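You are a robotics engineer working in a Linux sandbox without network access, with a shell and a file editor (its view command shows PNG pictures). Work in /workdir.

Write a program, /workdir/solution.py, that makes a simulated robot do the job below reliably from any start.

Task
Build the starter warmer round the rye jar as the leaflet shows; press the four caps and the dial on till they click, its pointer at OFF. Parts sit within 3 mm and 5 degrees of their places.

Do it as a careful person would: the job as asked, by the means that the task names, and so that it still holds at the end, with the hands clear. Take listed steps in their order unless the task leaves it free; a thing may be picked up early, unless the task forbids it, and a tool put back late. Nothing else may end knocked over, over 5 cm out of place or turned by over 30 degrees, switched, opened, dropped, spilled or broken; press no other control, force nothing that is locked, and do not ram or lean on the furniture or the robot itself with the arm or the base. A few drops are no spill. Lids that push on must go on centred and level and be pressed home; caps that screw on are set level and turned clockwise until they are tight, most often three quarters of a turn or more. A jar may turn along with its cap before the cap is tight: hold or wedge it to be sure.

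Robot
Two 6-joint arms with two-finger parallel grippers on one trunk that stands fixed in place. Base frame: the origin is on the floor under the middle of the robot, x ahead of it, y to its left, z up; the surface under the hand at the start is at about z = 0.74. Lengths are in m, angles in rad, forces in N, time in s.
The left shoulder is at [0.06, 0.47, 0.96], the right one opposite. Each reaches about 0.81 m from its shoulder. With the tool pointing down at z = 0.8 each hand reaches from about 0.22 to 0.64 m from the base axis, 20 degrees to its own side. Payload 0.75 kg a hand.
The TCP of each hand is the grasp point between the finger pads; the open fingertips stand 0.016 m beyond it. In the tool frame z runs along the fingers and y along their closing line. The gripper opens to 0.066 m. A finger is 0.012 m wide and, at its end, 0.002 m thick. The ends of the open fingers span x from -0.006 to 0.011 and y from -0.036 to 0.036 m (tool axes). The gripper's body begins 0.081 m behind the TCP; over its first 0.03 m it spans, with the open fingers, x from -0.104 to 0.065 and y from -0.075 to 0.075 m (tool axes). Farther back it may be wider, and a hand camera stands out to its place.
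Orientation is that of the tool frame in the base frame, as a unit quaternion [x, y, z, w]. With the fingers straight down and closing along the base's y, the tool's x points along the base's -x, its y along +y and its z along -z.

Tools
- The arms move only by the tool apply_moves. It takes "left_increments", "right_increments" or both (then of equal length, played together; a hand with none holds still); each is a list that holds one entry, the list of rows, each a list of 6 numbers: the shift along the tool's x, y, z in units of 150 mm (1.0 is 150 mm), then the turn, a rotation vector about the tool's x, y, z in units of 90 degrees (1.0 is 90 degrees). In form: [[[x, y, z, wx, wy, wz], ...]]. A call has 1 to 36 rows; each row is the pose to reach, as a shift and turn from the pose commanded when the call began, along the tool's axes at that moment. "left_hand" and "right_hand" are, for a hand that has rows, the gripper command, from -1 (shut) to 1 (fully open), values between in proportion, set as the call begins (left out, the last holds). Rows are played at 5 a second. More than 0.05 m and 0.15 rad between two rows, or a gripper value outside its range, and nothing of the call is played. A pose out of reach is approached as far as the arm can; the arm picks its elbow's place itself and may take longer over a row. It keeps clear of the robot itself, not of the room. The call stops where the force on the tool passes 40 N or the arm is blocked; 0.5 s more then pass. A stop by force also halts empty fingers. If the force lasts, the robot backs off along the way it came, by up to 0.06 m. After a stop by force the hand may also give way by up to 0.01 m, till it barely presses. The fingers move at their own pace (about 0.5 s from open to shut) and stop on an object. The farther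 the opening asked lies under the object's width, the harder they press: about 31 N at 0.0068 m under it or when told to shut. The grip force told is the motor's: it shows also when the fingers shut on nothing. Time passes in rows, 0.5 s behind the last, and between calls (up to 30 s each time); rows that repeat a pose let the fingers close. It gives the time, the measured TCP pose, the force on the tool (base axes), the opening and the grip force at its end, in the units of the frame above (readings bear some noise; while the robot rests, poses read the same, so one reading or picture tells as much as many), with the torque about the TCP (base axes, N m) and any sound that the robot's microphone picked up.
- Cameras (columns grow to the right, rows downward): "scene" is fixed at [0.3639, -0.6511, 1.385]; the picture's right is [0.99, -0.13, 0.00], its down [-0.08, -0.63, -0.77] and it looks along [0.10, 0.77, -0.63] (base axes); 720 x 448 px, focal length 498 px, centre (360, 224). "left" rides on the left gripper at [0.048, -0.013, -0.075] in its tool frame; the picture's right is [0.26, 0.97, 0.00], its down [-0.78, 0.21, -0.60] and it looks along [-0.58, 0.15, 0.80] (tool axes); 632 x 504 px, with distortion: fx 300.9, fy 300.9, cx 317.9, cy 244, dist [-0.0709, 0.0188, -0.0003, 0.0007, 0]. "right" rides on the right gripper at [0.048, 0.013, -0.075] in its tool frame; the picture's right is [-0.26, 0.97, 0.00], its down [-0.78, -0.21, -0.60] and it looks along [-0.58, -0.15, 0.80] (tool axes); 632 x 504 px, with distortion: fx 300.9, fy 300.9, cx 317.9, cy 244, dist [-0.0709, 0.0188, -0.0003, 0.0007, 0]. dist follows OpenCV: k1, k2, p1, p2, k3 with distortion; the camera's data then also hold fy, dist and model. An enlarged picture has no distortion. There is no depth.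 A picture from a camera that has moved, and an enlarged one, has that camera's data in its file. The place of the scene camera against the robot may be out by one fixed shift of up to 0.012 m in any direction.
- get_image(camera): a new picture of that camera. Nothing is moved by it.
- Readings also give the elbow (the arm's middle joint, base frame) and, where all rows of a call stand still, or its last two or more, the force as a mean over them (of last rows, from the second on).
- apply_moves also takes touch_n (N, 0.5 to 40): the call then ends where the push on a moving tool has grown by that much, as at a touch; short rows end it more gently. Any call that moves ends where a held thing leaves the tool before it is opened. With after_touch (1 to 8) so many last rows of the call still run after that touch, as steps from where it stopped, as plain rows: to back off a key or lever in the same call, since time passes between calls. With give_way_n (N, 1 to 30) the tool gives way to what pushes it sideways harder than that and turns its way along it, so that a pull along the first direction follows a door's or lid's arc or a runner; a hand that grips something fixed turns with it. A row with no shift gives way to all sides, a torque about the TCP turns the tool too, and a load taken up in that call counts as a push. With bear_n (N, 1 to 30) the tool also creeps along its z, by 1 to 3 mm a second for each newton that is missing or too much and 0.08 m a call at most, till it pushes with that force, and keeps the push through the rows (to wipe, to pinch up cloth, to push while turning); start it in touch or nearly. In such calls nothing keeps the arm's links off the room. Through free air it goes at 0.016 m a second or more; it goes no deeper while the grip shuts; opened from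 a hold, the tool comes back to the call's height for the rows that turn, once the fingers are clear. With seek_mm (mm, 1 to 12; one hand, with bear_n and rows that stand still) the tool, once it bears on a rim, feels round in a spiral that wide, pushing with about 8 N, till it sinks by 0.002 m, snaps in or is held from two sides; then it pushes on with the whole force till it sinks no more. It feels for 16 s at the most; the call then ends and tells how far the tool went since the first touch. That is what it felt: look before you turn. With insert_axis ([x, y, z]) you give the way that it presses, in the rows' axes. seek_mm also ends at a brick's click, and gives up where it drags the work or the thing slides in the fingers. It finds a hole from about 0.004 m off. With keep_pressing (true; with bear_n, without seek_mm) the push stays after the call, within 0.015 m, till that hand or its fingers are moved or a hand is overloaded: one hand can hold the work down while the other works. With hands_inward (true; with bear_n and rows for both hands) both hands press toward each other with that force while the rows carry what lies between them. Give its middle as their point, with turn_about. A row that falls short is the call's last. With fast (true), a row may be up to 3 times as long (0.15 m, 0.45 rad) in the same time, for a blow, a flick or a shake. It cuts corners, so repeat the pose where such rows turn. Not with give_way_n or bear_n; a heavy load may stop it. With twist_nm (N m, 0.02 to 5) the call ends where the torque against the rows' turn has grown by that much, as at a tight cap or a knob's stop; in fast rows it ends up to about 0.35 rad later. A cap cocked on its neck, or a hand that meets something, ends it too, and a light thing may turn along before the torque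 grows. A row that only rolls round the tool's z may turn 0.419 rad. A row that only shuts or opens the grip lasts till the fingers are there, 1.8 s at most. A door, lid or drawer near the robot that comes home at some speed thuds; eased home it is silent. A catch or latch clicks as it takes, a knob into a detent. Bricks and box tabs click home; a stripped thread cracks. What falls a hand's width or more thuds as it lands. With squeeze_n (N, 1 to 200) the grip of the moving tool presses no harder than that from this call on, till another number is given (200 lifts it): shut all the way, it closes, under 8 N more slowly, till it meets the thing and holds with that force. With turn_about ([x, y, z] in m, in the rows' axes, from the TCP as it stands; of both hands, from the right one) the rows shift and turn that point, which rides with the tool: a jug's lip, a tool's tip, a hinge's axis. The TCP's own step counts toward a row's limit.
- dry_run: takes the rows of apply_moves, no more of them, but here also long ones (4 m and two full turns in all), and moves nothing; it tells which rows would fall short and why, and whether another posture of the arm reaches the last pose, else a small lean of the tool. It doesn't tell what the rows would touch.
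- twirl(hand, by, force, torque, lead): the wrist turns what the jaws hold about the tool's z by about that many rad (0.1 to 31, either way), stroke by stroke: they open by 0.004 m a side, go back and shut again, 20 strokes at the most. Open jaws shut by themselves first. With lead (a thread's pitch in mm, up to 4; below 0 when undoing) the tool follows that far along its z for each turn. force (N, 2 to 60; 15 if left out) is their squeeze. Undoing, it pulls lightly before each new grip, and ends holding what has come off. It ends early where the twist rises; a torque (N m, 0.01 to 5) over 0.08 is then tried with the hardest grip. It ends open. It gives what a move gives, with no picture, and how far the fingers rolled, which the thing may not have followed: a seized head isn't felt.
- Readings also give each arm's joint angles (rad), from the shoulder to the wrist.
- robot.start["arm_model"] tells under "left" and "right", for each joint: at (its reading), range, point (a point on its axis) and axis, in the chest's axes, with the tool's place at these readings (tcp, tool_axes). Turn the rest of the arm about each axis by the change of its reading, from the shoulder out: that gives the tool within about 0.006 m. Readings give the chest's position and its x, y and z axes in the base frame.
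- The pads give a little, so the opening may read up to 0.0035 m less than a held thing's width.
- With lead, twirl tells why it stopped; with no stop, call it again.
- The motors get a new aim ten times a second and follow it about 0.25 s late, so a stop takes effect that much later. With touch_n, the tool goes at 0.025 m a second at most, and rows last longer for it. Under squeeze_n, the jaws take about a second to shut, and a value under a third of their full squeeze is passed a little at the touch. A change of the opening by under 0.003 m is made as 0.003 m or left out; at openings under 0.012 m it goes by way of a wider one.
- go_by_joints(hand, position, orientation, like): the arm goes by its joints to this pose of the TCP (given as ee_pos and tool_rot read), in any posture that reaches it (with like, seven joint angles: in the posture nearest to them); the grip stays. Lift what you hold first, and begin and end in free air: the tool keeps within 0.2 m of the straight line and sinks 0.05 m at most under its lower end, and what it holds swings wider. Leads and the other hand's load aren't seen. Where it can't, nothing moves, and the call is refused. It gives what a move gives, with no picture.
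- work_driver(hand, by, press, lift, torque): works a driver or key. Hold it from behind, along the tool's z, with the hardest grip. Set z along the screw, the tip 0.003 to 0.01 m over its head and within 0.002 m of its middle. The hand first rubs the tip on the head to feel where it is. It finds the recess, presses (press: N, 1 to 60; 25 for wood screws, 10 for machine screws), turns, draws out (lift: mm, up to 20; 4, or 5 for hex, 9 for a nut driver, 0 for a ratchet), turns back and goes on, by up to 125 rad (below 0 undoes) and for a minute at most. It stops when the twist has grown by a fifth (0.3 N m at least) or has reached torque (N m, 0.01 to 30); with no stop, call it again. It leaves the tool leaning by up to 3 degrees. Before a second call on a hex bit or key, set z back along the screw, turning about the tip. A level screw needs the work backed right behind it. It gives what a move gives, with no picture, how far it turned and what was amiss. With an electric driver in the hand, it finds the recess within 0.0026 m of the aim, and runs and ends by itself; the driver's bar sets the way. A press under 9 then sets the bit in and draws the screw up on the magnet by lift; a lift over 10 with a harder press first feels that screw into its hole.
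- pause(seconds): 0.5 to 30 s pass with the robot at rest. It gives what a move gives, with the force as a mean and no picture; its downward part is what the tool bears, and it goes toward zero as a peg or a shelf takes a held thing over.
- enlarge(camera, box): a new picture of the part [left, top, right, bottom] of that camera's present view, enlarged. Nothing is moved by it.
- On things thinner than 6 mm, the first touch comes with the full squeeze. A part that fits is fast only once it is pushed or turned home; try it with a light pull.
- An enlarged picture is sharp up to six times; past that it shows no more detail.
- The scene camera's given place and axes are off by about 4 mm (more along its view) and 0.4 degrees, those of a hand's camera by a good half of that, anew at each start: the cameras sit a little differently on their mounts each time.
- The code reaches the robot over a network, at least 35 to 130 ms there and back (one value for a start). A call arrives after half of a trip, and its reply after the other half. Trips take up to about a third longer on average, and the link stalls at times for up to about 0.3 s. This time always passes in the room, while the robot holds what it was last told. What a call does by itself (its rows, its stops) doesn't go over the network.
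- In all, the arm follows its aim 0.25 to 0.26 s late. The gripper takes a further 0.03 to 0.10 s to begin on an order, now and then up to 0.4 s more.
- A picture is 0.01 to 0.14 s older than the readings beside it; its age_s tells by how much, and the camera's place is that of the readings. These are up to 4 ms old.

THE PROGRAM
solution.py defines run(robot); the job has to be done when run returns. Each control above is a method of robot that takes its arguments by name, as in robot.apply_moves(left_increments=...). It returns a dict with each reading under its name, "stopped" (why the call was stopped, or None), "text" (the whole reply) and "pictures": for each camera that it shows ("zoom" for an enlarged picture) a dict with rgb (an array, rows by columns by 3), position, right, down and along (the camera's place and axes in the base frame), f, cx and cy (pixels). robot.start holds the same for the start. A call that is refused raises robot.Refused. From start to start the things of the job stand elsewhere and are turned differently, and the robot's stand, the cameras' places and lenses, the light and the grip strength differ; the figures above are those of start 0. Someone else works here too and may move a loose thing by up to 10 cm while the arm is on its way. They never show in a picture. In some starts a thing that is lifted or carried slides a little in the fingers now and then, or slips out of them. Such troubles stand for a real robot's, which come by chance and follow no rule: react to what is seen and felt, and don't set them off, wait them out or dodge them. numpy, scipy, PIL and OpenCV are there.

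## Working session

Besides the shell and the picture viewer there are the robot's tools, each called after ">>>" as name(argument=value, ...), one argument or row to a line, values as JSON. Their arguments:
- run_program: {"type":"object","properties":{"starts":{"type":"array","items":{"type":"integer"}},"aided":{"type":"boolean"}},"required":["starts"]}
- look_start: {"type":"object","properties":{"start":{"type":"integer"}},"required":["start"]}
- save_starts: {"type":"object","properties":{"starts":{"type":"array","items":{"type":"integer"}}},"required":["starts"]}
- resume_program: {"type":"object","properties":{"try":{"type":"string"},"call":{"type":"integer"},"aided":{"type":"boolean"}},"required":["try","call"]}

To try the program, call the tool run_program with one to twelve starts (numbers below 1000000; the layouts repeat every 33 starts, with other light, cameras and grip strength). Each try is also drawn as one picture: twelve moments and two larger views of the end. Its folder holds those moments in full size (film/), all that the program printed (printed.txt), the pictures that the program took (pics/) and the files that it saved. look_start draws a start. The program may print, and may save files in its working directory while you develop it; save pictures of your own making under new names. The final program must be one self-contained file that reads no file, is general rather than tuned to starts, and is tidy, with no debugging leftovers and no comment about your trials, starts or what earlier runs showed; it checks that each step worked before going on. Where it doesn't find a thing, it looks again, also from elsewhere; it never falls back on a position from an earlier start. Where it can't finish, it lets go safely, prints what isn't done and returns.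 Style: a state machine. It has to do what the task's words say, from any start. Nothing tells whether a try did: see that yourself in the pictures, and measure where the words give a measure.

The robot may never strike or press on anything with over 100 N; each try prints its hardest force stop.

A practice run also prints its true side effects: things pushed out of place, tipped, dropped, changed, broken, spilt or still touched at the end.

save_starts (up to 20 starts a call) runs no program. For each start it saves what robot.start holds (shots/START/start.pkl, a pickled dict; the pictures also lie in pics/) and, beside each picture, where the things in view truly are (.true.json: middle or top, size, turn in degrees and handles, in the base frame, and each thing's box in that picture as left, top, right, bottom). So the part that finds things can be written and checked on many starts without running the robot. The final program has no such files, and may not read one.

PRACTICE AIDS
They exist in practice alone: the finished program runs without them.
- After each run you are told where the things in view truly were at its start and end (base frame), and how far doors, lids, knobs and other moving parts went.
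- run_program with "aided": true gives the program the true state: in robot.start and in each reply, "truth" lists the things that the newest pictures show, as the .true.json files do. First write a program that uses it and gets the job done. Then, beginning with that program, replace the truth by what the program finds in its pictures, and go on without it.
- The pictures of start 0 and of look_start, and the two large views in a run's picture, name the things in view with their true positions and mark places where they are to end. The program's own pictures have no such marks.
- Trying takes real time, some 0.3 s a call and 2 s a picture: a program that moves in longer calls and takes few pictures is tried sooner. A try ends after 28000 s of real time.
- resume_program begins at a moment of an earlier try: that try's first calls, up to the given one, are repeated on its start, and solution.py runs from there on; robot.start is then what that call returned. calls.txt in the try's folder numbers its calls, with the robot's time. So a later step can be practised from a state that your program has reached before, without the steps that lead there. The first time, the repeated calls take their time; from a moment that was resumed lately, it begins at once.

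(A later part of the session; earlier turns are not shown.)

```bash
cd /workdir && cat src/c_view.py; cat dev.py; cat lab.py | head -120; cat build.py
```

```text
# ---------------------------------------------------------------- pictures

WOOD = np.array([180.0, 151.0, 114.0])
# Ranges of the logarithms of red to green, of green, and of blue to green, all against the table's wood.
COLOURS = {"wood": ((-0.07, 0.08), (-0.5, 0.5), (-0.11, 0.11)),
           "white": ((-0.28, -0.07), (0.15, 2), (0.14, 0.42)),
           "steel": ((-0.28, -0.08), (-0.3, 0.5), (0.16, 0.42)),
           "black": ((-0.3, 0.1), (-4, -0.33), (0.05, 0.5)),
           "teal": ((-4, -0.3), (-4, 0.35), (0.02, 0.45)),
           "gold": ((-0.16, 0.22), (-0.9, 1), (-4, -0.28)),
           "orange": ((0.2, 4), (-1.2, 0.5), (-4, 0.05))}
# How far from an outline its edges are sought, pass by pass.
COARSE = np.array([8, 5, 3, 2, 1.2, 1]) * MM
FINE = np.array([3, 2, 1.2, 1, 1]) * MM
SCATTER = np.random.default_rng(0).normal(0, 1.4, (12000, 6))  # the twists tried on a pose, in units of its spread


class View:
    """A picture with the pose of its camera. Its features are per-pixel measures of colour."""

    def __init__(self, picture, arm=None):
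        self.rgb = np.asarray(picture["rgb"])
        self.size = np.array(self.rgb.shape[1::-1])
        self.focal, self.centre = picture["f"], np.array([picture["cx"], picture["cy"]])
        self.distortion = picture.get("dist")
        axes = np.stack([picture["right"], picture["down"], picture["along"]], 1)
        self.told = pose(rot(rotvec(axes)), picture["position"])
        self.arm, self.features = arm, {}
        if arm:
            self.joints, self.opening = arm.joints, arm.opening
        self.place()

    def place(self):
        """Sets the camera's pose by what is now known of its arm."""
        self.frame, self.fingers = self.told, []
        if self.arm:
            self.tool = self.arm.tool_at(self.joints)
            self.frame = self.tool @ self.arm.mount
            self.fingers = [Solid(finger(sign, self.opening)).at(self.tool) for sign in (-1, 1)]
        self.eye = self.frame[:3, 3]

    def pixels(self, points):
        seen = (points - self.eye) @ self.frame[:3, :3]
        depth = np.maximum(seen[..., 2], 1e-3)
        x, y = seen[..., 0] / depth, seen[..., 1] / depth
        if self.distortion is not None:
            k1, k2, p1, p2, k3 = self.distortion
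            r2 = np.minimum(x * x + y * y, 4)
            gain = 1 + r2 * (k1 + r2 * (k2 + r2 * k3))
            x, y = x * gain + 2 * p1 * x * y + p2 * (r2 + 2 * x * x), y * gain + p1 * (r2 + 2 * y * y) + 2 * p2 * x * y
        return np.stack([x, y], -1) * self.focal + self.centre

    def shows(self, points, screens=(), margin=0.002):
        """Which points lie in the picture and behind neither a finger nor one of the screens."""
        pixels = self.pixels(points)
        shown = ((pixels > 3) & (pixels < self.size - 4)).all(-1)
        for solid in self.fingers:
            shown &= ~solid.hides(self.eye, points, margin)
        for solid in screens:
            shown &= ~solid.hides(self.eye, points, 0.001)
        return shown

    def shade(self, solids, margin):
        """The part of the picture that some solids cover, widened by so many pixels."""
        image = np.zeros(self.rgb.shape[:2], "u1")
        for solid in solids:
            ahead = solid.corners[(solid.corners - self.eye) @ self.frame[:3, 2] > 0.02]
            if len(ahead):
                cv2.fillConvexPoly(image, cv2.convexHull(self.pixels(ahead).astype("i4")), 1)
        return cv2.dilate(image, np.ones((2 * margin + 1, 2 * margin + 1), "u1"))

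    def feature(self, name):
        if name not in self.features:
            if len(self.features) > 2:
                self.features.clear()
            wood = self.arm.wood if self.arm else WOOD
            self.features[name] = colour_feature(self.rgb * (WOOD / wood).astype("f4"), name)
        return self.features[name]

    def mask(self, colour):
        """Where the picture shows one of the colours, from 0 to 1."""
        logs = np.log(cv2.GaussianBlur(self.rgb.astype("f4"), (0, 0), 0.8) + 3) - np.log(self.arm.wood + 3).astype("f4")
        logs[..., ::2] -= logs[..., 1:2]
        low, high = np.array(COLOURS[colour], "f4").T
        return np.clip(np.minimum(logs - low, high - logs).min(-1) / 0.04 + 0.5, 0, 1)


def colour_feature(rgb, name):
    red, green, blue = cv2.split(rgb)
    if name == "teal":
        return 150 * np.log((green + 25) / (red + 25))
    if name == "gold":
        return 150 * np.log((green + 25) / (blue + 25))
    if name == "glass":
        return 100 * np.log(cv2.merge([(blue + 25) ** 2 / (red + 25) ** 2, green + 25]))
    return {"red": red, "blue": blue}[name]


def sample(image, pixels):
    pixels = np.clip(pixels, -1e4, 1e4).astype("f4")
    return cv2.remap(image, pixels[..., 0], pixels[..., 1], cv2.INTER_LINEAR, borderMode=cv2.BORDER_REPLICATE)


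def nearest_edges(image, pixels, normals, sign, reach):
    """Offset along each normal to the best edge of a sign within its reach, and that edge's strength."""
    steps = np.arange(-np.ceil(reach.max()) - 2, np.ceil(reach.max()) + 2.01, 0.5)
    across = pixels[:, None] + steps[None, :, None] * normals[:, None]
    along = (normals[:, ::-1] * [-1, 1])[:, None]
    profile = sum(sample(image, across + k * along) for k in (-1.5, -0.5, 0.5, 1.5)) / 4
    slope = (profile[:, 4:] - profile[:, :-4] + profile[:, 3:-1] - profile[:, 1:-3]) / 3
    slope = slope * sign if sign else np.linalg.norm(slope, axis=-1)
    inner, steps = slope[:, 1:-1], steps[3:-3]
    share = steps / reach[:, None]
    merit = np.where((inner >= slope[:, :-2]) & (inner > slope[:, 2:]) & (abs(share) < 1.2), inner, 0) * np.exp(-0.5 * share ** 2)
    best, rows = merit.argmax(1), np.arange(len(pixels))
    before, peak, after = (slope[rows, best + k] for k in range(3))
    finer = np.clip(0.5 * (before - after) / np.minimum(before - 2 * peak + after, -1e-6), -1, 1)
    return steps[best] + 0.5 * finer, np.where(merit.max(1) > 0, peak, 0)


def halfway(rgb, pixels, normals):
    """Offset along each normal to where the colour has changed by half; ratios of colours put an edge off that."""
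    steps = np.linspace(-2.5, 2.5, 11)
    across = pixels[:, None] + steps[None, :, None] * normals[:, None]
    along = (normals[:, ::-1] * [-1, 1])[:, None]
    profile = sum(sample(rgb, across + k * along).astype(float) for k in (-1.5, -0.5, 0.5, 1.5))
    change = profile[:, -1:] - profile[:, :1]
    share = np.clip(((profile - profile[:, :1]) * change).sum(-1) / ((change ** 2).sum(-1) + 1), 0, 1)
    return 2.75 - 0.5 * share.sum(1)


# An outline is a list of (feature, sign, rows of point and tangent). With sign 1 the feature is
# higher on the tangent's left as the camera sees it, with -1 lower; with 0 it just differs.

def joined(*pieces):
    """One outline from triples of an outline, the pose at which it stands and the solids that may hide it."""
    def outline(eye):
        for piece, frame, screens in pieces:
            for name, sign, rows in piece(carry(inverse(frame), eye)):
                rows = np.c_[carry(frame, rows[:, :3]), rows[:, 3:] @ frame[:3, :3].T]
                for solid in screens:
                    rows = rows[~solid.hides(eye, rows[:, :3], 0.001)]
                yield name, sign, rows
    return outline


def above(outline, height):
    return lambda eye: [(name, sign, rows[rows[:, 2] >= height]) for name, sign, rows in outline(eye)]


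@dataclass
class Fit:
    frame: np.ndarray
    support: float  # the share of the outline in view that was found in the pictures
    count: int  # how many outline points were found
    sought: int  # and how many were in view
    information: np.ndarray


def traced(view, outline, frame, screens):
    """Yields feature, sign, points, pixels, normals and pixels a metre for each piece of an outline that a view shows."""
    for name, sign, rows in outline(carry(inverse(frame), view.eye)):
        rows = rows[view.shows(carry(frame, rows[:, :3]), screens)]
        if len(rows):
            points = carry(frame, rows[:, :3])
            pixels = view.pixels(points)
            tangents = unit(view.pixels(points + 1e-4 * rows[:, 3:] @ frame[:3, :3].T) - pixels)
            yield name, sign, rows[:, :3], pixels, tangents[:, ::-1] * [1, -1], view.focal / np.linalg.norm(points - view.eye, axis=1)


def drift(view, frame, points):
    """How the pixels of some points of a frame move with each of its six twists."""
    seen = carry(frame, points)
    shifts = np.stack([(view.pixels(seen + 1e-5 * axis) - view.pixels(seen)) / 1e-5 for axis in frame[:3, :3].T], -1)
    return np.concatenate([shifts, np.cross(points[:, None], shifts)], -1)


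def measure(view, outline, frame, reach, screens):
    """Looks for an outline's edges near where a pose puts them.

    Returns rows of the point, the edge's pixel, its normal, its strength and the reach in pixels.
    """
    found = [np.zeros((0, 9))]
    for name, sign, points, pixels, normals, scales in traced(view, outline, frame, screens):
        reaches = np.clip(reach * scales, 1.5, 40)
        offsets, strengths = nearest_edges(view.feature(name), pixels, normals, sign, reaches)
        pixels = pixels + offsets[:, None] * normals
        if name in ("teal", "gold"):
            pixels = pixels + halfway(view.rgb, pixels, normals)[:, None] * normals
        found.append(np.c_[points, pixels, normals, strengths, reaches])
    return np.vstack(found)


def fit(views, outline, guess, spread, reaches, screens=(), prior=None):
    """Moves a pose till its outline lies on the pictures' edges.

    spread is how far the pose may lie from the prior (by default the guess), along and about its own
    axes; reaches are the search distances of the passes, in metres.
    """
    frame, prior = guess, guess if prior is None else prior
    stiffness = np.diag(1 / np.square(spread))
    for reach in reaches:
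        marks = [(view, measure(view, outline, frame, reach, screens)) for view in views]
        for _ in range(4):
            information, pull, count, total = np.zeros((6, 6)), np.zeros(6), 0, 0
            for view, rows in marks:
                total += len(rows)
                rows = rows[rows[:, 7] > 1.5]
                normals, pixels = rows[:, 5:7], rows[:, 8]
                miss = ((view.pixels(carry(frame, rows[:, :3])) - rows[:, 3:5]) * normals).sum(1)
                slope = np.einsum("ni,nij->nj", normals, drift(view, frame, rows[:, :3]))
                weight = 1 / (1 + (miss / (0.3 * pixels)) ** 2) ** 2 / (0.7 + 0.15 * pixels) ** 2
                information += slope.T @ (slope * weight[:, None])
                pull += slope.T @ (weight * miss)
                count += int(((abs(miss) < 0.4 * pixels) & (rows[:, 7] > 5)).sum())
            pull += stiffness @ untwist(inverse(prior) @ frame)
            frame = frame @ twist(-np.linalg.solve(information + stiffness, pull))
    return Fit(frame, count / max(total, 1), count, total, information)


def promising(view, outline, guess, spread, screens):
    """Yields some well distinct twists of a pose, out of very many, that put its outline on the picture's edges."""
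    twists, votes, offsets = SCATTER * spread, -0.15 * (SCATTER ** 2).sum(1), []
    for name, sign, points, pixels, normals, scales in traced(view, outline, guess, screens):
        blur = max(0.0004 * scales.mean(), 0.8)
        image, across = cv2.GaussianBlur(view.feature(name), (0, 0), blur), 1.5 * blur * normals[:, None]
        moves = twists @ drift(view, guess, points).transpose(0, 2, 1)
        step = sample(image, pixels[:, None] + moves + across) - sample(image, pixels[:, None] + moves - across)
        votes += np.clip((step * sign if sign else np.linalg.norm(step, axis=-1)) / 15, 0, 1).sum(0)
        offsets.append((moves @ (normals / scales[:, None])[..., None])[::3, :, 0])
    for _ in range(5 * bool(offsets)):
        best = votes.argmax()
        yield twists[best]
        votes[np.mean(np.square(np.vstack(offsets).T - np.vstack(offsets)[:, best]), 1) < MM ** 2] = -np.inf


def search(view, outline, guess, spread, screens=(), lift=0.0):
    """Fits an outline from a guess and, unless nearly all of it is found there, from other promising poses.

    These lie round the guess and, with a lift, round a pose that much higher too.
    """
    first = best = fit([view], outline, guess, spread, FINE, screens)
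    for centre in [guess] + [raised(guess, lift)] * bool(lift):
        for start in promising(view, outline, centre, spread, screens):
            if best.support > 0.9:
                return best
            found = fit([view], outline, centre @ twist(start), spread, FINE[1:], screens, prior=guess)
            if found.count > max(best.count, 1.1 * first.count + 2):
                best = found
    return best


class Grid:
    """A level patch of the room, as a picture from above: columns along x, rows along y."""

    def __init__(self, x0, x1, y0, y1, cell):
        self.xs, self.ys, self.cell = np.arange(x0, x1, cell), np.arange(y0, y1, cell), cell

    def points(self, z):
        x, y = np.meshgrid(self.xs, self.ys)
        return np.stack([x, y, np.full_like(x, z)], -1)

    def seen(self, view, image, z):
        """What a view's image shows at each cell at height z, and where it shows anything."""
        points = self.points(z)
        shown = view.shows(points[::3, ::3], margin=0.004).repeat(3, 0).repeat(3, 1)
        return sample(image, view.pixels(points)), shown[:len(self.ys), :len(self.xs)]

    def cells(self, points):
        return np.round((points[..., :2] - (self.xs[0], self.ys[0])) / self.cell).astype(int)

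    def covered(self, solid):
        """The cells that lie under a solid."""
        mask = np.zeros((len(self.ys), len(self.xs)), "u1")
        return cv2.fillConvexPoly(mask, cv2.convexHull(self.cells(solid.corners).astype("i4")), 1) > 0

    def stencil(self, half, yaw=0.0):
        """The x and y of a square of cells, in axes turned by yaw."""
        steps = np.arange(-int(half / self.cell), int(half / self.cell) + 1) * self.cell
        x, y = np.meshgrid(steps, steps)
        return x * np.cos(yaw) + y * np.sin(yaw), y * np.cos(yaw) - x * np.sin(yaw)

    def peaks(self, score, count, distance):
        """The highest cells of a score, each at least so far from the others, as (score, row, column)."""
        score, found = score.copy(), []
        for _ in range(count):
            row, column = np.unravel_index(score.argmax(), score.shape)
            found.append((score[row, column], row, column))
            cv2.circle(score, (int(column), int(row)), int(distance / self.cell), -1e9, -1)
        return found


def spread_over(image, stencil):
    return cv2.filter2D(image.astype("f4"), -1, stencil.astype("f4"), borderType=cv2.BORDER_CONSTANT)


def likeness(image, shown, pattern, area):
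    """Normalised correlation of a pattern over its area with the shown part of an image."""
    shown = shown.astype("f4")
    image = (image - image.mean()) / (image.std() + 1e-6) * shown
    cells = spread_over(shown, area) + 1e-3
    sum_image, sum_pattern = spread_over(image, area), spread_over(shown, pattern * area)
    both = spread_over(image, pattern * area) - sum_image * sum_pattern / cells
    own = spread_over(image * image, area) - sum_image ** 2 / cells
    other = spread_over(shown, pattern ** 2 * area) - sum_pattern ** 2 / cells
    return np.where(cells > 0.6 * area.sum(), both / np.sqrt(np.maximum(own * other, 1)), 0)


# ================================================================ development harness
import sys, pickle as _pk, time as _tm, os as _os, traceback as _tb
class _Lost(Lost):
    def __init__(s,*a): Exception.__init__(s,*a)
class Logged:
    def __init__(s, robot):
        s._r = robot; s.start = robot.start; s.Refused = robot.Refused; s.log = []; s.truth = robot.start.get('truth'); s.offset = 0; s.scene = robot.start.get('pictures', {}).get('scene')
        s.log.append(('start', {}, s._slim(robot.start), 0))
    def _slim(s, r):
        d = {a: b for a, b in r.items() if a != 'pictures'}
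        d['pictures'] = {c: {a: b for a, b in p.items() if a != 'rgb'} for c, p in r.get('pictures', {}).items()}
        return d
    def __getattr__(s, name):
        if name.startswith('_'): raise AttributeError(name)
        def call(**k):
            t = _tm.time()
            try: r = getattr(s._r, name)(**k)
            except s.Refused as e:
                s.log.append((name, k, {'refused': str(e)}, 0)); print('REFUSED', e); raise
            s.log.append((name, k, s._slim(r), _tm.time() - t))
            if r.get('truth'): s.truth = r['truth']
            extra = [l for l in r['text'].split('\n') if not l.startswith(('time_s', 'left_', 'right_', 'chest', 'left joints', 'right joints', 'taken', 'stops so far')) and 'of its own' not in l]
            if extra: print('   [%d %.1fs]' % (s.offset + len(s.log) - 1, r.get('time_s', 0)), ' | '.join(extra)[:400])
            return r
        return call
    def note(s, *a):
        if a[0] == 'glide':
            s.trail = getattr(s, '_trail', []); s._trail = s.trail + ['%.1f,%.1f,%.0f/%.0f' % (*a[1], a[2][2])]; return
        if getattr(s, '_trail', None): print('   glide', ' '.join(s._trail)); s._trail = []
        print('  ', *[np.round(x, 1) if isinstance(x, (np.ndarray, np.floating)) else x for x in a])
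    def spy(s, p, half=0.09):
        c = s.scene
        v = View(c); u = v.pixels(np.array(p)); h = half * v.focal / np.linalg.norm(np.array(p) - v.eye)
        s.enlarge(camera='scene', box=[int(x) for x in np.clip([u[0] - h * 1.6, u[1] - h, u[0] + h * 1.6, u[1] + h], 0, [720, 448, 720, 448])])
    def mark(s, state, label):
        n = s.offset + len(s.log) - 1
        class P(_pk.Pickler):
            def persistent_id(_, o):
                if o is s: return ('robot',)
                if isinstance(o, type) and globals().get(o.__name__) is o and o.__module__ == __name__: return ('class', o.__name__)
        P(open('ck_%d.pkl' % n, 'wb')).dump((state, n, s.scene))
        print('@%d %.0fs %s' % (n, max(l[2].get('time_s', 0) for l in s.log[-4:]), label))
    def state(s, job, state):
        n = state.__name__
        if n in ('arrange', 'choose', 'recover'): s.mark((job, n), n)
        if n == 'drag':
            p = job.plan; print(n, p.thing.name, p.arm.name, 'tilt %.0f' % (np.arcsin(-p.hold[2, 0]) / DEG), p.thing.frame[:2, 3].round(3), '->', p.path[-1][:2, 3].round(3), '%.0f' % (wrap(yaw_of(p.path[-1]) - yaw_of(p.thing.frame)) / DEG))
        if n in ('pick', 'reseat', 'push'):
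            p = job.plan; print(n, p.part.name, p.arm.name, 'tilt %.0f cost %.1f' % (np.arcsin(-p.hold[2, 0]) / DEG, p.cost), p.part.frame[:2, 3].round(3), '->', p.target[:2, 3].round(3), '%.0f' % (wrap(yaw_of(p.target) - yaw_of(p.part.frame)) / DEG))
        if n == 'recover': s.troubles = getattr(s, '_troubles', []); s._troubles = s.troubles + ['@%d %s' % (s.offset + len(s.log) - 1, job.trouble)]
        if n == 'recover' and len(s._troubles) > LIMIT: raise EOFError
    def restore(s):
        if s.start['time_s'] < 1: return None
        class U(_pk.Unpickler):
            def persistent_load(_, p): return s if p[0] == 'robot' else _Lost if p[1]=='Lost' else globals()[p[1]]
        state, s.offset, s.scene = U(open(open('/workdir/resume.txt').read().strip(), 'rb')).load()
        return state
    def save(s):
        _pk.dump(s.log, open('log.pkl', 'wb'))
def run(robot):
    robot = Logged(robot)
    np.set_printoptions(precision=4, suppress=True, linewidth=200)
    try: dev_run(robot)
    except Exception: print('\n'.join(l for l in _tb.format_exc().split('\n') if '~~' not in l and '^^' not in l)[-900:])
    finally:
        robot.save(); sys.stdout.write('#' * 0)

"""offline helpers: exec(open('/workdir/lab.py').read())"""
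import glob as _g, pickle, sys, json, time
for _f in sorted(_g.glob('/workdir/src/*.py')): exec(compile(open(_f).read(),_f,'exec'))
from PIL import Image, ImageDraw
np.set_printoptions(precision=3,suppress=True,linewidth=200)
def overlay(view,items,k=1,im=None):
    im=cv2.resize(view.rgb,None,fx=k,fy=k,interpolation=cv2.INTER_CUBIC) if im is None else im
    for pts,col in items:
        for u in view.pixels(np.asarray(pts).reshape(-1,3)):
            if np.all(abs(u)<5e3): cv2.circle(im,tuple(int(a) for a in np.round(((u+.5)*k-.5)*16)),16,col,-1,cv2.LINE_AA,4)
    return im
def wire(solid,n=12):
    h=ConvexHull(solid.corners);P=[]
    for i,s in enumerate(h.simplices):
        for j,nb in enumerate(h.neighbors[i]):
            if nb>i and abs(h.equations[i,:3]@h.equations[nb,:3])<.9999:
                a,b=solid.corners[np.delete(s,j)];P.append(a+np.linspace(0,1,n)[:,None]*(b-a))
    return np.vstack(P)
def tile(ims,out='/workdir/tmp/a.png',cols=3,labels=None):
    h=max(i.shape[0] for i in ims);w=max(i.shape[1] for i in ims);M=np.zeros((h*((len(ims)+cols-1)//cols),w*cols,3),'u1')
    for k,i in enumerate(ims):
        i=np.ascontiguousarray(i if i.ndim==3 else np.dstack([i]*3)).clip(0,255).astype('u1')
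        if labels: cv2.putText(i,str(labels[k]),(3,14),0,.45,(255,255,0),1,cv2.LINE_AA)
        M[k//cols*h:k//cols*h+i.shape[0],k%cols*w:k%cols*w+i.shape[1]]=i
    Image.fromarray(M).save(out)
class Replay:
    """plays back a logged run"""
    class Refused(Exception): pass
    def __init__(s,run):
        s.dir=f'/workdir/runs/{run}';s.log=pickle.load(open(s.dir+'/log.pkl','rb'));s.i=0
        files=sorted((f for f in _g.glob(s.dir+'/pics/*.png') if '/000_' not in f),key=lambda f:int(f.split('/')[-1].split('_')[0]))
        s.files={}
        idx=[i for i,l in enumerate(s.log) if i and l[2].get('pictures')]
        for i,f in zip(idx[::-1],files[::-1]): s.files[i]=f
        s.start=s.reply(0);s.truth=s.start.get('truth')
    def reply(s,i):
        r=dict(s.log[i][2])
        if 'refused' in r: raise s.Refused(r['refused'])
        r['pictures']={c:dict(p,rgb=np.array(Image.open(s.files[i] if i else f'{s.dir}/pics/000_{c}.png').convert('RGB'))) for c,p in r['pictures'].items() if i or _g.glob(f'{s.dir}/pics/000_{c}.png')}
        return r
    def __getattr__(s,name):
        if name.startswith('_'): raise AttributeError(name)
        def call(**k):
            s.i+=1
            if s.i>=len(s.log) or s.log[s.i][0]!=name: raise EOFError(f'replay ends at {s.i}: {name}')
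            return s.reply(s.i)
        return call
def truth(start):
    seen={}
    for c in('scene','left','right'):
        for t in json.load(open(f'/workdir/shots/{start}/pics/000_{c}.true.json'))['things']: seen[(t['name'],tuple(t['centre']))]=t
    return list(seen.values())
class Shot:
    def __init__(s,n): s.start=pickle.load(open(f'/workdir/shots/{n}/start.pkl','rb'))
def load_cal(run):
    r=Replay(run);c=pickle.load(open(r.dir+'/cal.pkl','rb'));b=Bench(r);b.base=Base(c['base'])
    if 'errors' not in c:
        b.sightings=[(b.left if s[0]=='left' else b.right,)+s[1:] for s in c['sight']];b.base[2,3]=BASE_TOP
        for a in b.arms:a.correct(np.r_[c['cal'][a.name][0],np.zeros(11)])
        b.calibrate();m=b.calibrate();print(run,np.sqrt((m**2).mean(1)).round(1),carry(b.base,[0,-.0285,0])-[t for t in c['truth'] if t['name']=='warmer base'][0]['centre'])
        c['errors']=[a.errors for a in b.arms];c['base']=b.base;pickle.dump(c,open(r.dir+'/cal.pkl','wb'))
    for a,e in zip(b.arms,c['errors']):a.correct(e)
    return r,b,c
def views_of(r,b):
    """all hand views of a replay with their log index"""
    out=[]
    for i,l in enumerate(r.log):
        if 'left_ee_pos' in l[2]:
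            for a in b.arms:a.read(l[2])
        elif l[0] in('get_image','enlarge') and l[1]['camera']!='scene':
            a=b.left if l[1]['camera']=='left' else b.right
            v=View(list(r.reply(i)['pictures'].values())[0],a);v.index=i;v.zoom=l[0]=='enlarge';out.append(v)
    return out
STARTS=(0,1,2,4,5,7,9,13,15,16,18,19)
def rectify(v,F,half,size=440,step=5,gamma=1,label=''):
    res=2*half/size;s=(np.arange(size)-size/2+.5)*res;X,Y=np.meshgrid(s,-s)
    im=sample(v.rgb,v.pixels(carry(F,np.stack([X,Y,0*X],-1))));im=(255*(im/255)**gamma).astype('u1');o=im.copy()
    for m in range(-int(half*1e3/step)*step,int(half*1e3)+1,step):
        u=int(round(size/2+m*1e-3/res-.5));cv2.line(o,(u,0),(u,size),(255,0,0));cv2.line(o,(0,size-1-u),(size,size-1-u),(255,0,0))
        cv2.putText(im,str(m),(u-6,size-3),0,.35,(0,0,255));cv2.putText(im,str(m),(0,size-u+3),0,.35,(0,0,255))
    im=cv2.addWeighted(im,.7,o,.3,0);cv2.putText(im,label,(30,14),0,.45,(255,255,0),1,cv2.LINE_AA);return im
def upright(v,c):
    d=unit((np.array(c)-v.eye)*[1,1,0]);return pose(np.stack([np.cross(d,UP),UP,-d],1),c)

class _Lost(Lost):
    def __init__(s,*a): Exception.__init__(s,*a)
class Quiet:
    def note(s,*a): print('  ',*[np.round(x,1) if isinstance(x,(np.ndarray,np.floating)) else x for x in a])
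def load_ck(path,robot=None):
    class U(pickle.Unpickler):
        def persistent_load(_,p): return (robot or Quiet()) if p[0]=='robot' else _Lost if p[1]=='Lost' else globals()[p[1]]
    return U(open('/workdir/runs/'+path+'.pkl','rb')).load()[0]
def view_at(run,b,i):
    """the view taken at call i of a run, with the bench's calibration"""
    r=Replay(run) if isinstance(run,str) else run
    k=max(j for j in range(i) if 'left_ee_pos' in r.log[j][2])
    for a in b.arms:a.read(r.log[k][2])
    a=b.left if r.log[i][1]['camera']=='left' else b.right
    return View(list(r.reply(i)['pictures'].values())[0],a)
def shots(run,lo,hi):
    r=Replay(run);return [(i,r.log[i][0][0],r.files[i].split('/')[-1][:3]) for i in range(lo,min(hi,len(r.log))) if i in r.files]
def drawn(view,outline,frame,reach=.0012,screens=(),k=1):
    m=measure(view,outline,frame,reach,screens);im=overlay(view,[(carry(frame,m[:,:3]),(255,0,0))],k)
    for r in m:
        if r[7]>5: cv2.circle(im,tuple(int(a) for a in np.round(((r[3:5]+.5)*k-.5)*16)),16,(0,255,0),-1,cv2.LINE_AA,4)
    return im

class _A: pass
def prep(v):
    if isinstance(v.rgb,str): v.rgb=np.array(Image.open(v.rgb).convert('RGB'))
    a=_A();a.wood=v.arm_wood;v.arm=a;return v
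def sights(kind): return pickle.load(open('/workdir/tmp/sights_%s.pkl'%kind,'rb'))
import sys,glob
src=''.join(open(f).read() for f in sorted(glob.glob('/workdir/src/*.py')))
if sys.argv[1]!='final':
    src+=open('/workdir/dev.py').read()+'\n'+open(sys.argv[1]).read()
open('/workdir/solution.py','w').write(src)
compile(src,'solution.py','exec'); print(len(src.split('\n')),'lines')
```

```bash
cd /workdir; cat exp/r_job.py; cat exp/gl.py; python3 exp/gl.py 030 031; python3 exp/gl.py 032
```

```text
LIMIT=6
def dev_run(robot):
    # the long log goes to a file; only setbacks and the end are printed
    import builtins
    out=open('trace.txt','w');real=builtins.print
    def both(*a,**k):
        real(*a,**k,file=out,flush=True)
        t=' '.join(map(str,a))
        if t.startswith(('Setback','Not done','The warmer','While','Traceback','REFUSED')) or 'Error' in t or 'thud' in t: real('@%d'%(robot.offset+len(robot.log)-1),t[-500:] if 'Error' in t else t[:130])
    globals()['print']=both
    job,name=robot.restore() or (Job(robot),'calibrate')
    try: job.run(getattr(job,name))
    except EOFError: pass
import re,sys,glob,collections,numpy as np
D=collections.defaultdict(list)
RISE={'dial':11,'heat plate':3,'jar':0,'post':20.5,'pane':96.5,'top frame':16,'cap':8,'lid':6}
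for p in sys.argv[1:]:
  for f in sorted(glob.glob(f'/workdir/runs/{p}*/trace.txt')):
    k=None;prev=''
    L=open(f).read().split('\n')
    for n,l in enumerate(L):
        m=re.match(r'(pick|reseat) (.*?) (left|right) tilt (\S+)',l)
        if m:k,arm,tilt=m[2],m[3],int(m[4])
        if l.startswith('   glide') and prev.startswith('   base'):
            g=np.array([[float(x) for x in re.split('[,/]',t)] for t in l.split()[1:]])
            after=[x for x in L[n+1:n+9]];seek=[x for x in after[:2] if 'seek' in x]
            at=g[g[:,2]<=RISE[k]+3];at=at[0] if len(at) else g[-1]
            D[k].append((f.split('/')[3][1:].replace('start',''),arm[0],tilt,g[0,2]-RISE[k]-(2 if RISE[k] else 0),np.hypot(*at[:2]),len(seek),len(g)))
        if not l.startswith('   ['): prev=l
for k,v in D.items():
    h=np.array([x[3] for x in v]);o=np.array([x[4] for x in v])
    print(k,len(v),'start over rim',np.percentile(h,[0,5,25,50,100]).round(0),'off at rim',np.percentile(o,[50,90,100]).round(1),'seeks',sum(x[5] for x in v),[(x[0],x[1],x[2],x[3],round(float(x[4]),1)) for x in v if x[3]<2 or x[5] and k=='cap'])
dial 16 start over rim [-1. -0.  5.  6. 12.] off at rim [0.9 2.  3.5] seeks 5 [('31_14', 'l', -15, np.float64(-1.0), 1.3), ('31_34', 'l', 10, np.float64(0.0), 3.5)]
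jar 26 start over rim [ 0.  2.  4.  7. 13.] off at rim [0.9 2.1 3.4] seeks 0 [('30_14', 'r', 5, np.float64(-0.0), 1.9)]
post 64 start over rim [ 0.  2.  4.  4. 10.] off at rim [0.8 2.2 4.5] seeks 17 [('30_13', 'l', 0, np.float64(0.5), 4.2), ('30_16', 'l', 5, np.float64(1.5), 1.4), ('31_18', 'l', 5, np.float64(0.5), 4.5), ('31_18', 'l', 0, np.float64(1.5), 0.9), ('31_19', 'l', 0, np.float64(1.5), 0.6), ('31_4', 'l', 0, np.float64(1.5), 1.5)]
pane 68 start over rim [-6.  0.  4.  6. 16.] off at rim [0.6 1.8 6.4] seeks 0 [('30_15', 'l', -10, np.float64(1.5), 1.9), ('30_16', 'l', -5, np.float64(-2.5), 2.0), ('31_18', 'l', -5, np.float64(-6.5), 0.6), ('31_35', 'l', 5, np.float64(-2.5), 0.0), ('31_4', 'l', -10, np.float64(-0.5), 2.6)]
top frame 15 start over rim [-3. -0.  4.  6.  9.] off at rim [0.7 2.  2.6] seeks 0 [('31_14', 'r', 0, np.float64(1.0), 0.7), ('31_4', 'r', -5, np.float64(-3.0), 0.8)]
cap 60 start over rim [-4. -1.  3.  5. 13.] off at rim [0.8 1.6 2.4] seeks 4 [('30_12', 'r', 25, np.float64(-2.0), 1.3), ('30_16', 'l', -5, np.float64(1.0), 2.1), ('30_17', 'r', 5, np.float64(9.0), 0.7), ('30_17', 'r', 15, np.float64(-1.0), 0.9), ('31_18', 'l', 20, np.float64(8.0), 0.1), ('31_19', 'r', 30, np.float64(-1.0), 1.1), ('31_34', 'l', 10, np.float64(-1.0), 1.7), ('31_35', 'r', 20, np.float64(-3.0), 0.9), ('31_4', 'r', 30, np.float64(-1.0), 1.0), ('31_42', 'r', 30, np.float64(-4.0), 1.9), ('31_6', 'l', 30, np.float64(8.0), 0.6), ('31_8', 'l', 0, np.float64(1.0), 0.4)]
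lid 14 start over rim [ 1.  2.  4.  6. 19.] off at rim [0.7 1.1 2.6] seeks 0 [('31_42', 'r', 20, np.float64(1.0), 2.6)]
heat plate 15 start over rim [0. 1. 4. 4. 7.] off at rim [0.8 1.7 2.5] seeks 0 [('31_14', 'l', -10, np.float64(0.0), 2.5)]
dial 23 start over rim [-13. -11.  -6.   4.   7.] off at rim [1.1 1.9 2.1] seeks 3 [('32_19', 'l', -10, np.float64(-4.0), 0.2), ('32_36', 'l', 10, np.float64(-5.0), 0.7), ('32_38', 'l', 15, np.float64(-9.0), 0.2), ('32_39', 'l', 0, np.float64(-11.0), 1.2), ('32_40', 'r', 10, np.float64(-4.0), 1.1), ('32_41', 'l', -15, np.float64(-6.0), 1.8), ('32_43', 'l', -5, np.float64(-4.0), 1.5), ('32_44', 'r', 0, np.float64(-5.0), 1.9), ('32_45', 'l', 10, np.float64(-10.0), 1.4), ('32_46', 'l', 10, np.float64(-8.0), 0.5), ('32_48', 'l', 10, np.float64(-13.0), 1.3)]
heat plate 22 start over rim [-7. -7. -4.  1.  8.] off at rim [1.2 2.5 5.1] seeks 0 [('32_19', 'l', -20, np.float64(-7.0), 1.4), ('32_36', 'l', -5, np.float64(-3.0), 0.7), ('32_38', 'l', 0, np.float64(-7.0), 3.2), ('32_39', 'l', -5, np.float64(-1.0), 1.9), ('32_41', 'l', -5, np.float64(-5.0), 2.0), ('32_43', 'l', -10, np.float64(-4.0), 1.7), ('32_44', 'l', 0, np.float64(-4.0), 1.5), ('32_45', 'r', 10, np.float64(-5.0), 5.1), ('32_46', 'l', -5, np.float64(-2.0), 1.2), ('32_47', 'l', -10, np.float64(-6.0), 2.6), ('32_48', 'l', -10, np.float64(-2.0), 1.1)]
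jar 32 start over rim [ 1.  3.  6.  7. 14.] off at rim [0.7 2.3 2.5] seeks 0 [('32_19', 'r', 10, np.float64(1.0), 2.3), ('32_48', 'r', 15, np.float64(1.0), 2.5)]
post 98 start over rim [-22. -22. -18.  -4.  10.] off at rim [1.  2.4 4.3] seeks 13 [('32_19', 'l', 10, np.float64(-20.5), 0.3), ('32_19', 'l', 0, np.float64(-22.5), 3.9), ('32_19', 'l', 0, np.float64(-18.5), 0.4), ('32_19', 'l', 0, np.float64(-18.5), 1.7), ('32_36', 'l', 5, np.float64(-20.5), 2.3), ('32_36', 'l', 0, np.float64(-19.5), 2.0), ('32_36', 'l', 0, np.float64(-21.5), 2.0), ('32_36', 'l', 0, np.float64(-19.5), 3.5), ('32_38', 'l', 10, np.float64(-16.5), 0.5), ('32_38', 'l', 0, np.float64(-15.5), 1.3), ('32_38', 'l', 0, np.float64(-13.5), 0.7), ('32_38', 'l', 10, np.float64(-9.5), 1.4), ('32_39', 'l', 10, np.float64(-22.5), 4.3), ('32_39', 'l', 0, np.float64(-19.5), 2.1), ('32_39', 'l', 0, np.float64(-15.5), 2.1), ('32_39', 'l', 0, np.float64(-15.5), 0.4), ('32_39', 'l', 10, np.float64(-14.5), 1.0), ('32_40', 'l', 10, np.float64(-17.5), 1.9), ('32_40', 'l', 0, np.float64(-18.5), 3.2), ('32_40', 'l', 0, np.float64(-15.5), 0.0), ('32_40', 'l', 10, np.float64(-14.5), 1.0), ('32_41', 'l', 0, np.float64(-16.5), 0.9), ('32_41', 'l', 0, np.float64(-21.5), 1.5), ('32_41', 'l', 0, np.float64(-16.5), 1.2), ('32_41', 'l', -5, np.float64(-18.5), 1.6), ('32_43', 'l', 5, np.float64(-18.5), 1.7), ('32_43', 'l', 5, np.float64(1.5), 0.8), ('32_43', 'l', 0, np.float64(-22.5), 2.7), ('32_43', 'l', 0, np.float64(-19.5), 2.6), ('32_43', 'l', 0, np.float64(-19.5), 0.9), ('32_44', 'l', 5, np.float64(-21.5), 1.4), ('32_44', 'l', 0, np.float64(-17.5), 0.9), ('32_44', 'l', 0, np.float64(-16.5), 1.7), ('32_44', 'l', 0, np.float64(-17.5), 0.2), ('32_45', 'l', 5, np.float64(-22.5), 3.0), ('32_45', 'l', 0, np.float64(-16.5), 2.8), ('32_45',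 'l', 0, np.float64(-15.5), 1.9), ('32_45', 'l', 10, np.float64(-9.5), 1.7), ('32_46', 'l', 10, np.float64(-21.5), 1.3), ('32_46', 'l', 0, np.float64(-22.5), 1.8), ('32_46', 'l', 0, np.float64(-18.5), 0.9), ('32_46', 'l', 10, np.float64(-17.5), 1.0), ('32_47', 'l', 10, np.float64(-18.5), 0.3), ('32_47', 'l', 0, np.float64(-20.5), 0.6), ('32_47', 'l', 0, np.float64(-21.5), 2.7), ('32_47', 'l', 0, np.float64(-18.5), 2.2), ('32_48', 'l', 5, np.float64(-20.5), 1.3), ('32_48', 'l', 0, np.float64(-20.5), 1.0), ('32_48', 'l', 0, np.float64(-18.5), 1.3), ('32_48', 'l', 0, np.float64(-17.5), 1.5)]
pane 104 start over rim [-96. -94. -90.   2.   8.] off at rim [ 0.7  1.8 11.7] seeks 0 [('32_19', 'l', -10, np.float64(-91.5), 0.4), ('32_19', 'l', 5, np.float64(-85.5), 0.1), ('32_19', 'l', -5, np.float64(-89.5), 1.5), ('32_19', 'l', -5, np.float64(-90.5), 1.4), ('32_36', 'l', -5, np.float64(-91.5), 0.7), ('32_36', 'l', 5, np.float64(-89.5), 0.4), ('32_36', 'l', -5, np.float64(-94.5), 0.4), ('32_36', 'l', -10, np.float64(-85.5), 2.0), ('32_38', 'l', -10, np.float64(-93.5), 0.8), ('32_38', 'l', 5, np.float64(-84.5), 1.4), ('32_38', 'l', 5, np.float64(-93.5), 0.6), ('32_38', 'l', -15, np.float64(-86.5), 1.1), ('32_39', 'l', -10, np.float64(-88.5), 0.7), ('32_39', 'l', 5, np.float64(-91.5), 0.6), ('32_39', 'l', 5, np.float64(1.5), 1.0), ('32_39', 'l', -5, np.float64(-88.5), 0.6), ('32_39', 'l', -10, np.float64(-87.5), 1.3), ('32_40', 'l', -10, np.float64(-94.5), 0.9), ('32_40', 'l', -10, np.float64(-92.5), 1.0), ('32_40', 'l', -5, np.float64(-93.5), 0.7), ('32_40', 'l', -5, np.float64(-85.5), 1.7), ('32_41', 'l', -5, np.float64(-95.5), 0.7), ('32_41', 'l', -5, np.float64(0.5), 0.4), ('32_41', 'l', -5, np.float64(-88.5), 0.9), ('32_41', 'l', -5, np.float64(-93.5), 0.5), ('32_41', 'l', -5,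 np.float64(-85.5), 1.7), ('32_43', 'l', -5, np.float64(-96.5), 1.1), ('32_43', 'l', -5, np.float64(0.5), 1.3), ('32_43', 'l', 5, np.float64(-88.5), 0.6), ('32_43', 'l', -5, np.float64(-94.5), 1.6), ('32_43', 'l', -10, np.float64(-86.5), 0.3), ('32_44', 'l', -10, np.float64(-93.5), 2.1), ('32_44', 'l', 5, np.float64(-90.5), 0.5), ('32_44', 'l', -5, np.float64(-87.5), 0.6), ('32_44', 'l', -5, np.float64(-91.5), 1.9), ('32_45', 'l', -5, np.float64(-93.5), 0.1), ('32_45', 'l', 5, np.float64(-89.5), 0.9), ('32_45', 'l', -5, np.float64(-89.5), 1.3), ('32_45', 'l', -15, np.float64(-85.5), 1.6), ('32_46', 'l', -10, np.float64(-96.5), 1.2), ('32_46', 'l', -10, np.float64(-94.5), 0.4), ('32_46', 'l', -10, np.float64(-3.5), 11.7), ('32_46', 'l', -10, np.float64(-3.5), 8.5), ('32_47', 'l', -10, np.float64(-94.5), 0.5), ('32_47', 'l', 5, np.float64(-90.5), 1.9), ('32_47', 'l', -10, np.float64(-91.5), 0.2), ('32_48', 'l', -10, np.float64(-93.5), 1.1), ('32_48', 'l', 5, np.float64(-85.5), 0.6), ('32_48', 'l', -5, np.float64(-89.5), 1.0), ('32_48', 'l', -5, np.float64(-93.5), 0.3)]
top frame 24 start over rim [-20. -16. -10.  -2.   7.] off at rim [0.9 2.9 3.7] seeks 3 [('32_19', 'r', 5, np.float64(-17.0), 1.7), ('32_36', 'r', -10, np.float64(-11.0), 0.7), ('32_39', 'r', 5, np.float64(-6.0), 2.2), ('32_39', 'r', 5, np.float64(-20.0), 1.9), ('32_39', 'r', 5, np.float64(1.0), 2.1), ('32_40', 'r', -20, np.float64(-7.0), 0.6), ('32_43', 'r', -10, np.float64(-11.0), 0.3), ('32_44', 'r', 5, np.float64(-12.0), 1.7), ('32_44', 'r', 5, np.float64(-11.0), 3.1), ('32_44', 'r', 5, np.float64(-7.0), 3.7), ('32_45', 'r', 5, np.float64(-9.0), 1.0), ('32_47', 'r', 0, np.float64(-8.0), 2.7), ('32_48', 'r', 10, np.float64(-9.0), 0.7)]
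cap 117 start over rim [-12.  -9.  -1.   4.   8.] off at rim [0.7 1.7 3.5] seeks 0 [('32_19', 'r', 10, np.float64(-6.0), 1.5), ('32_19', 'r', 0, np.float64(-7.0), 1.1), ('32_19', 'r', 30, np.float64(-12.0), 0.8), ('32_19', 'r', 30, np.float64(0.0), 3.4), ('32_36', 'r', 15, np.float64(-8.0), 0.3), ('32_36', 'r', 5, np.float64(-6.0), 0.6), ('32_38', 'r', 20, np.float64(-1.0), 0.1), ('32_38', 'r', 40, np.float64(-11.0), 0.7), ('32_38', 'r', 25, np.float64(-1.0), 1.6), ('32_39', 'r', 10, np.float64(-9.0), 0.8), ('32_39', 'l', 30, np.float64(-10.0), 3.4), ('32_39', 'r', 20, np.float64(-2.0), 0.6), ('32_40', 'l', 15, np.float64(0.0), 0.1), ('32_40', 'r', 10, np.float64(-5.0), 0.7), ('32_40', 'l', 20, np.float64(1.0), 2.1), ('32_41', 'r', 20, np.float64(-1.0), 1.5), ('32_41', 'r', -5, np.float64(-6.0), 1.3), ('32_41', 'r', -15, np.float64(-2.0), 1.0), ('32_41', 'r', -15, np.float64(-10.0), 0.6), ('32_41', 'r', -15, np.float64(-2.0), 0.4), ('32_41', 'r', -15, np.float64(-6.0), 1.3), ('32_41', 'r', -15, np.float64(-1.0), 0.2), ('32_43', 'l', 5, np.float64(-6.0), 1.0), ('32_43', 'r', 0, np.float64(-4.0), 0.6), ('32_43', 'l', -5, np.float64(-8.0), 3.5), ('32_45', 'r', 10, np.float64(-9.0), 1.2), ('32_45', 'r', 0, np.float64(-7.0), 2.1), ('32_45', 'l', 10, np.float64(-11.0), 3.4), ('32_45', 'r', 20, np.float64(-9.0), 2.1), ('32_47', 'r', 0, np.float64(-9.0), 2.9), ('32_48', 'r', 15, np.float64(-1.0), 1.3), ('32_48', 'r', 0, np.float64(-4.0), 0.3), ('32_48', 'r', 30, np.float64(1.0), 0.6), ('32_48', 'r', 20, np.float64(-11.0), 1.1)]
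lid 18 start over rim [-8. -5.  2.  4.  8.] off at rim [0.7 1.5 1.9] seeks 0 [('32_19', 'r', 30, np.float64(-8.0), 0.2), ('32_36', 'r', 25, np.float64(-4.0), 1.0), ('32_45', 'r', 15, np.float64(-5.0), 0.9), ('32_47', 'r', 10, np.float64(1.0), 0.7)]
```

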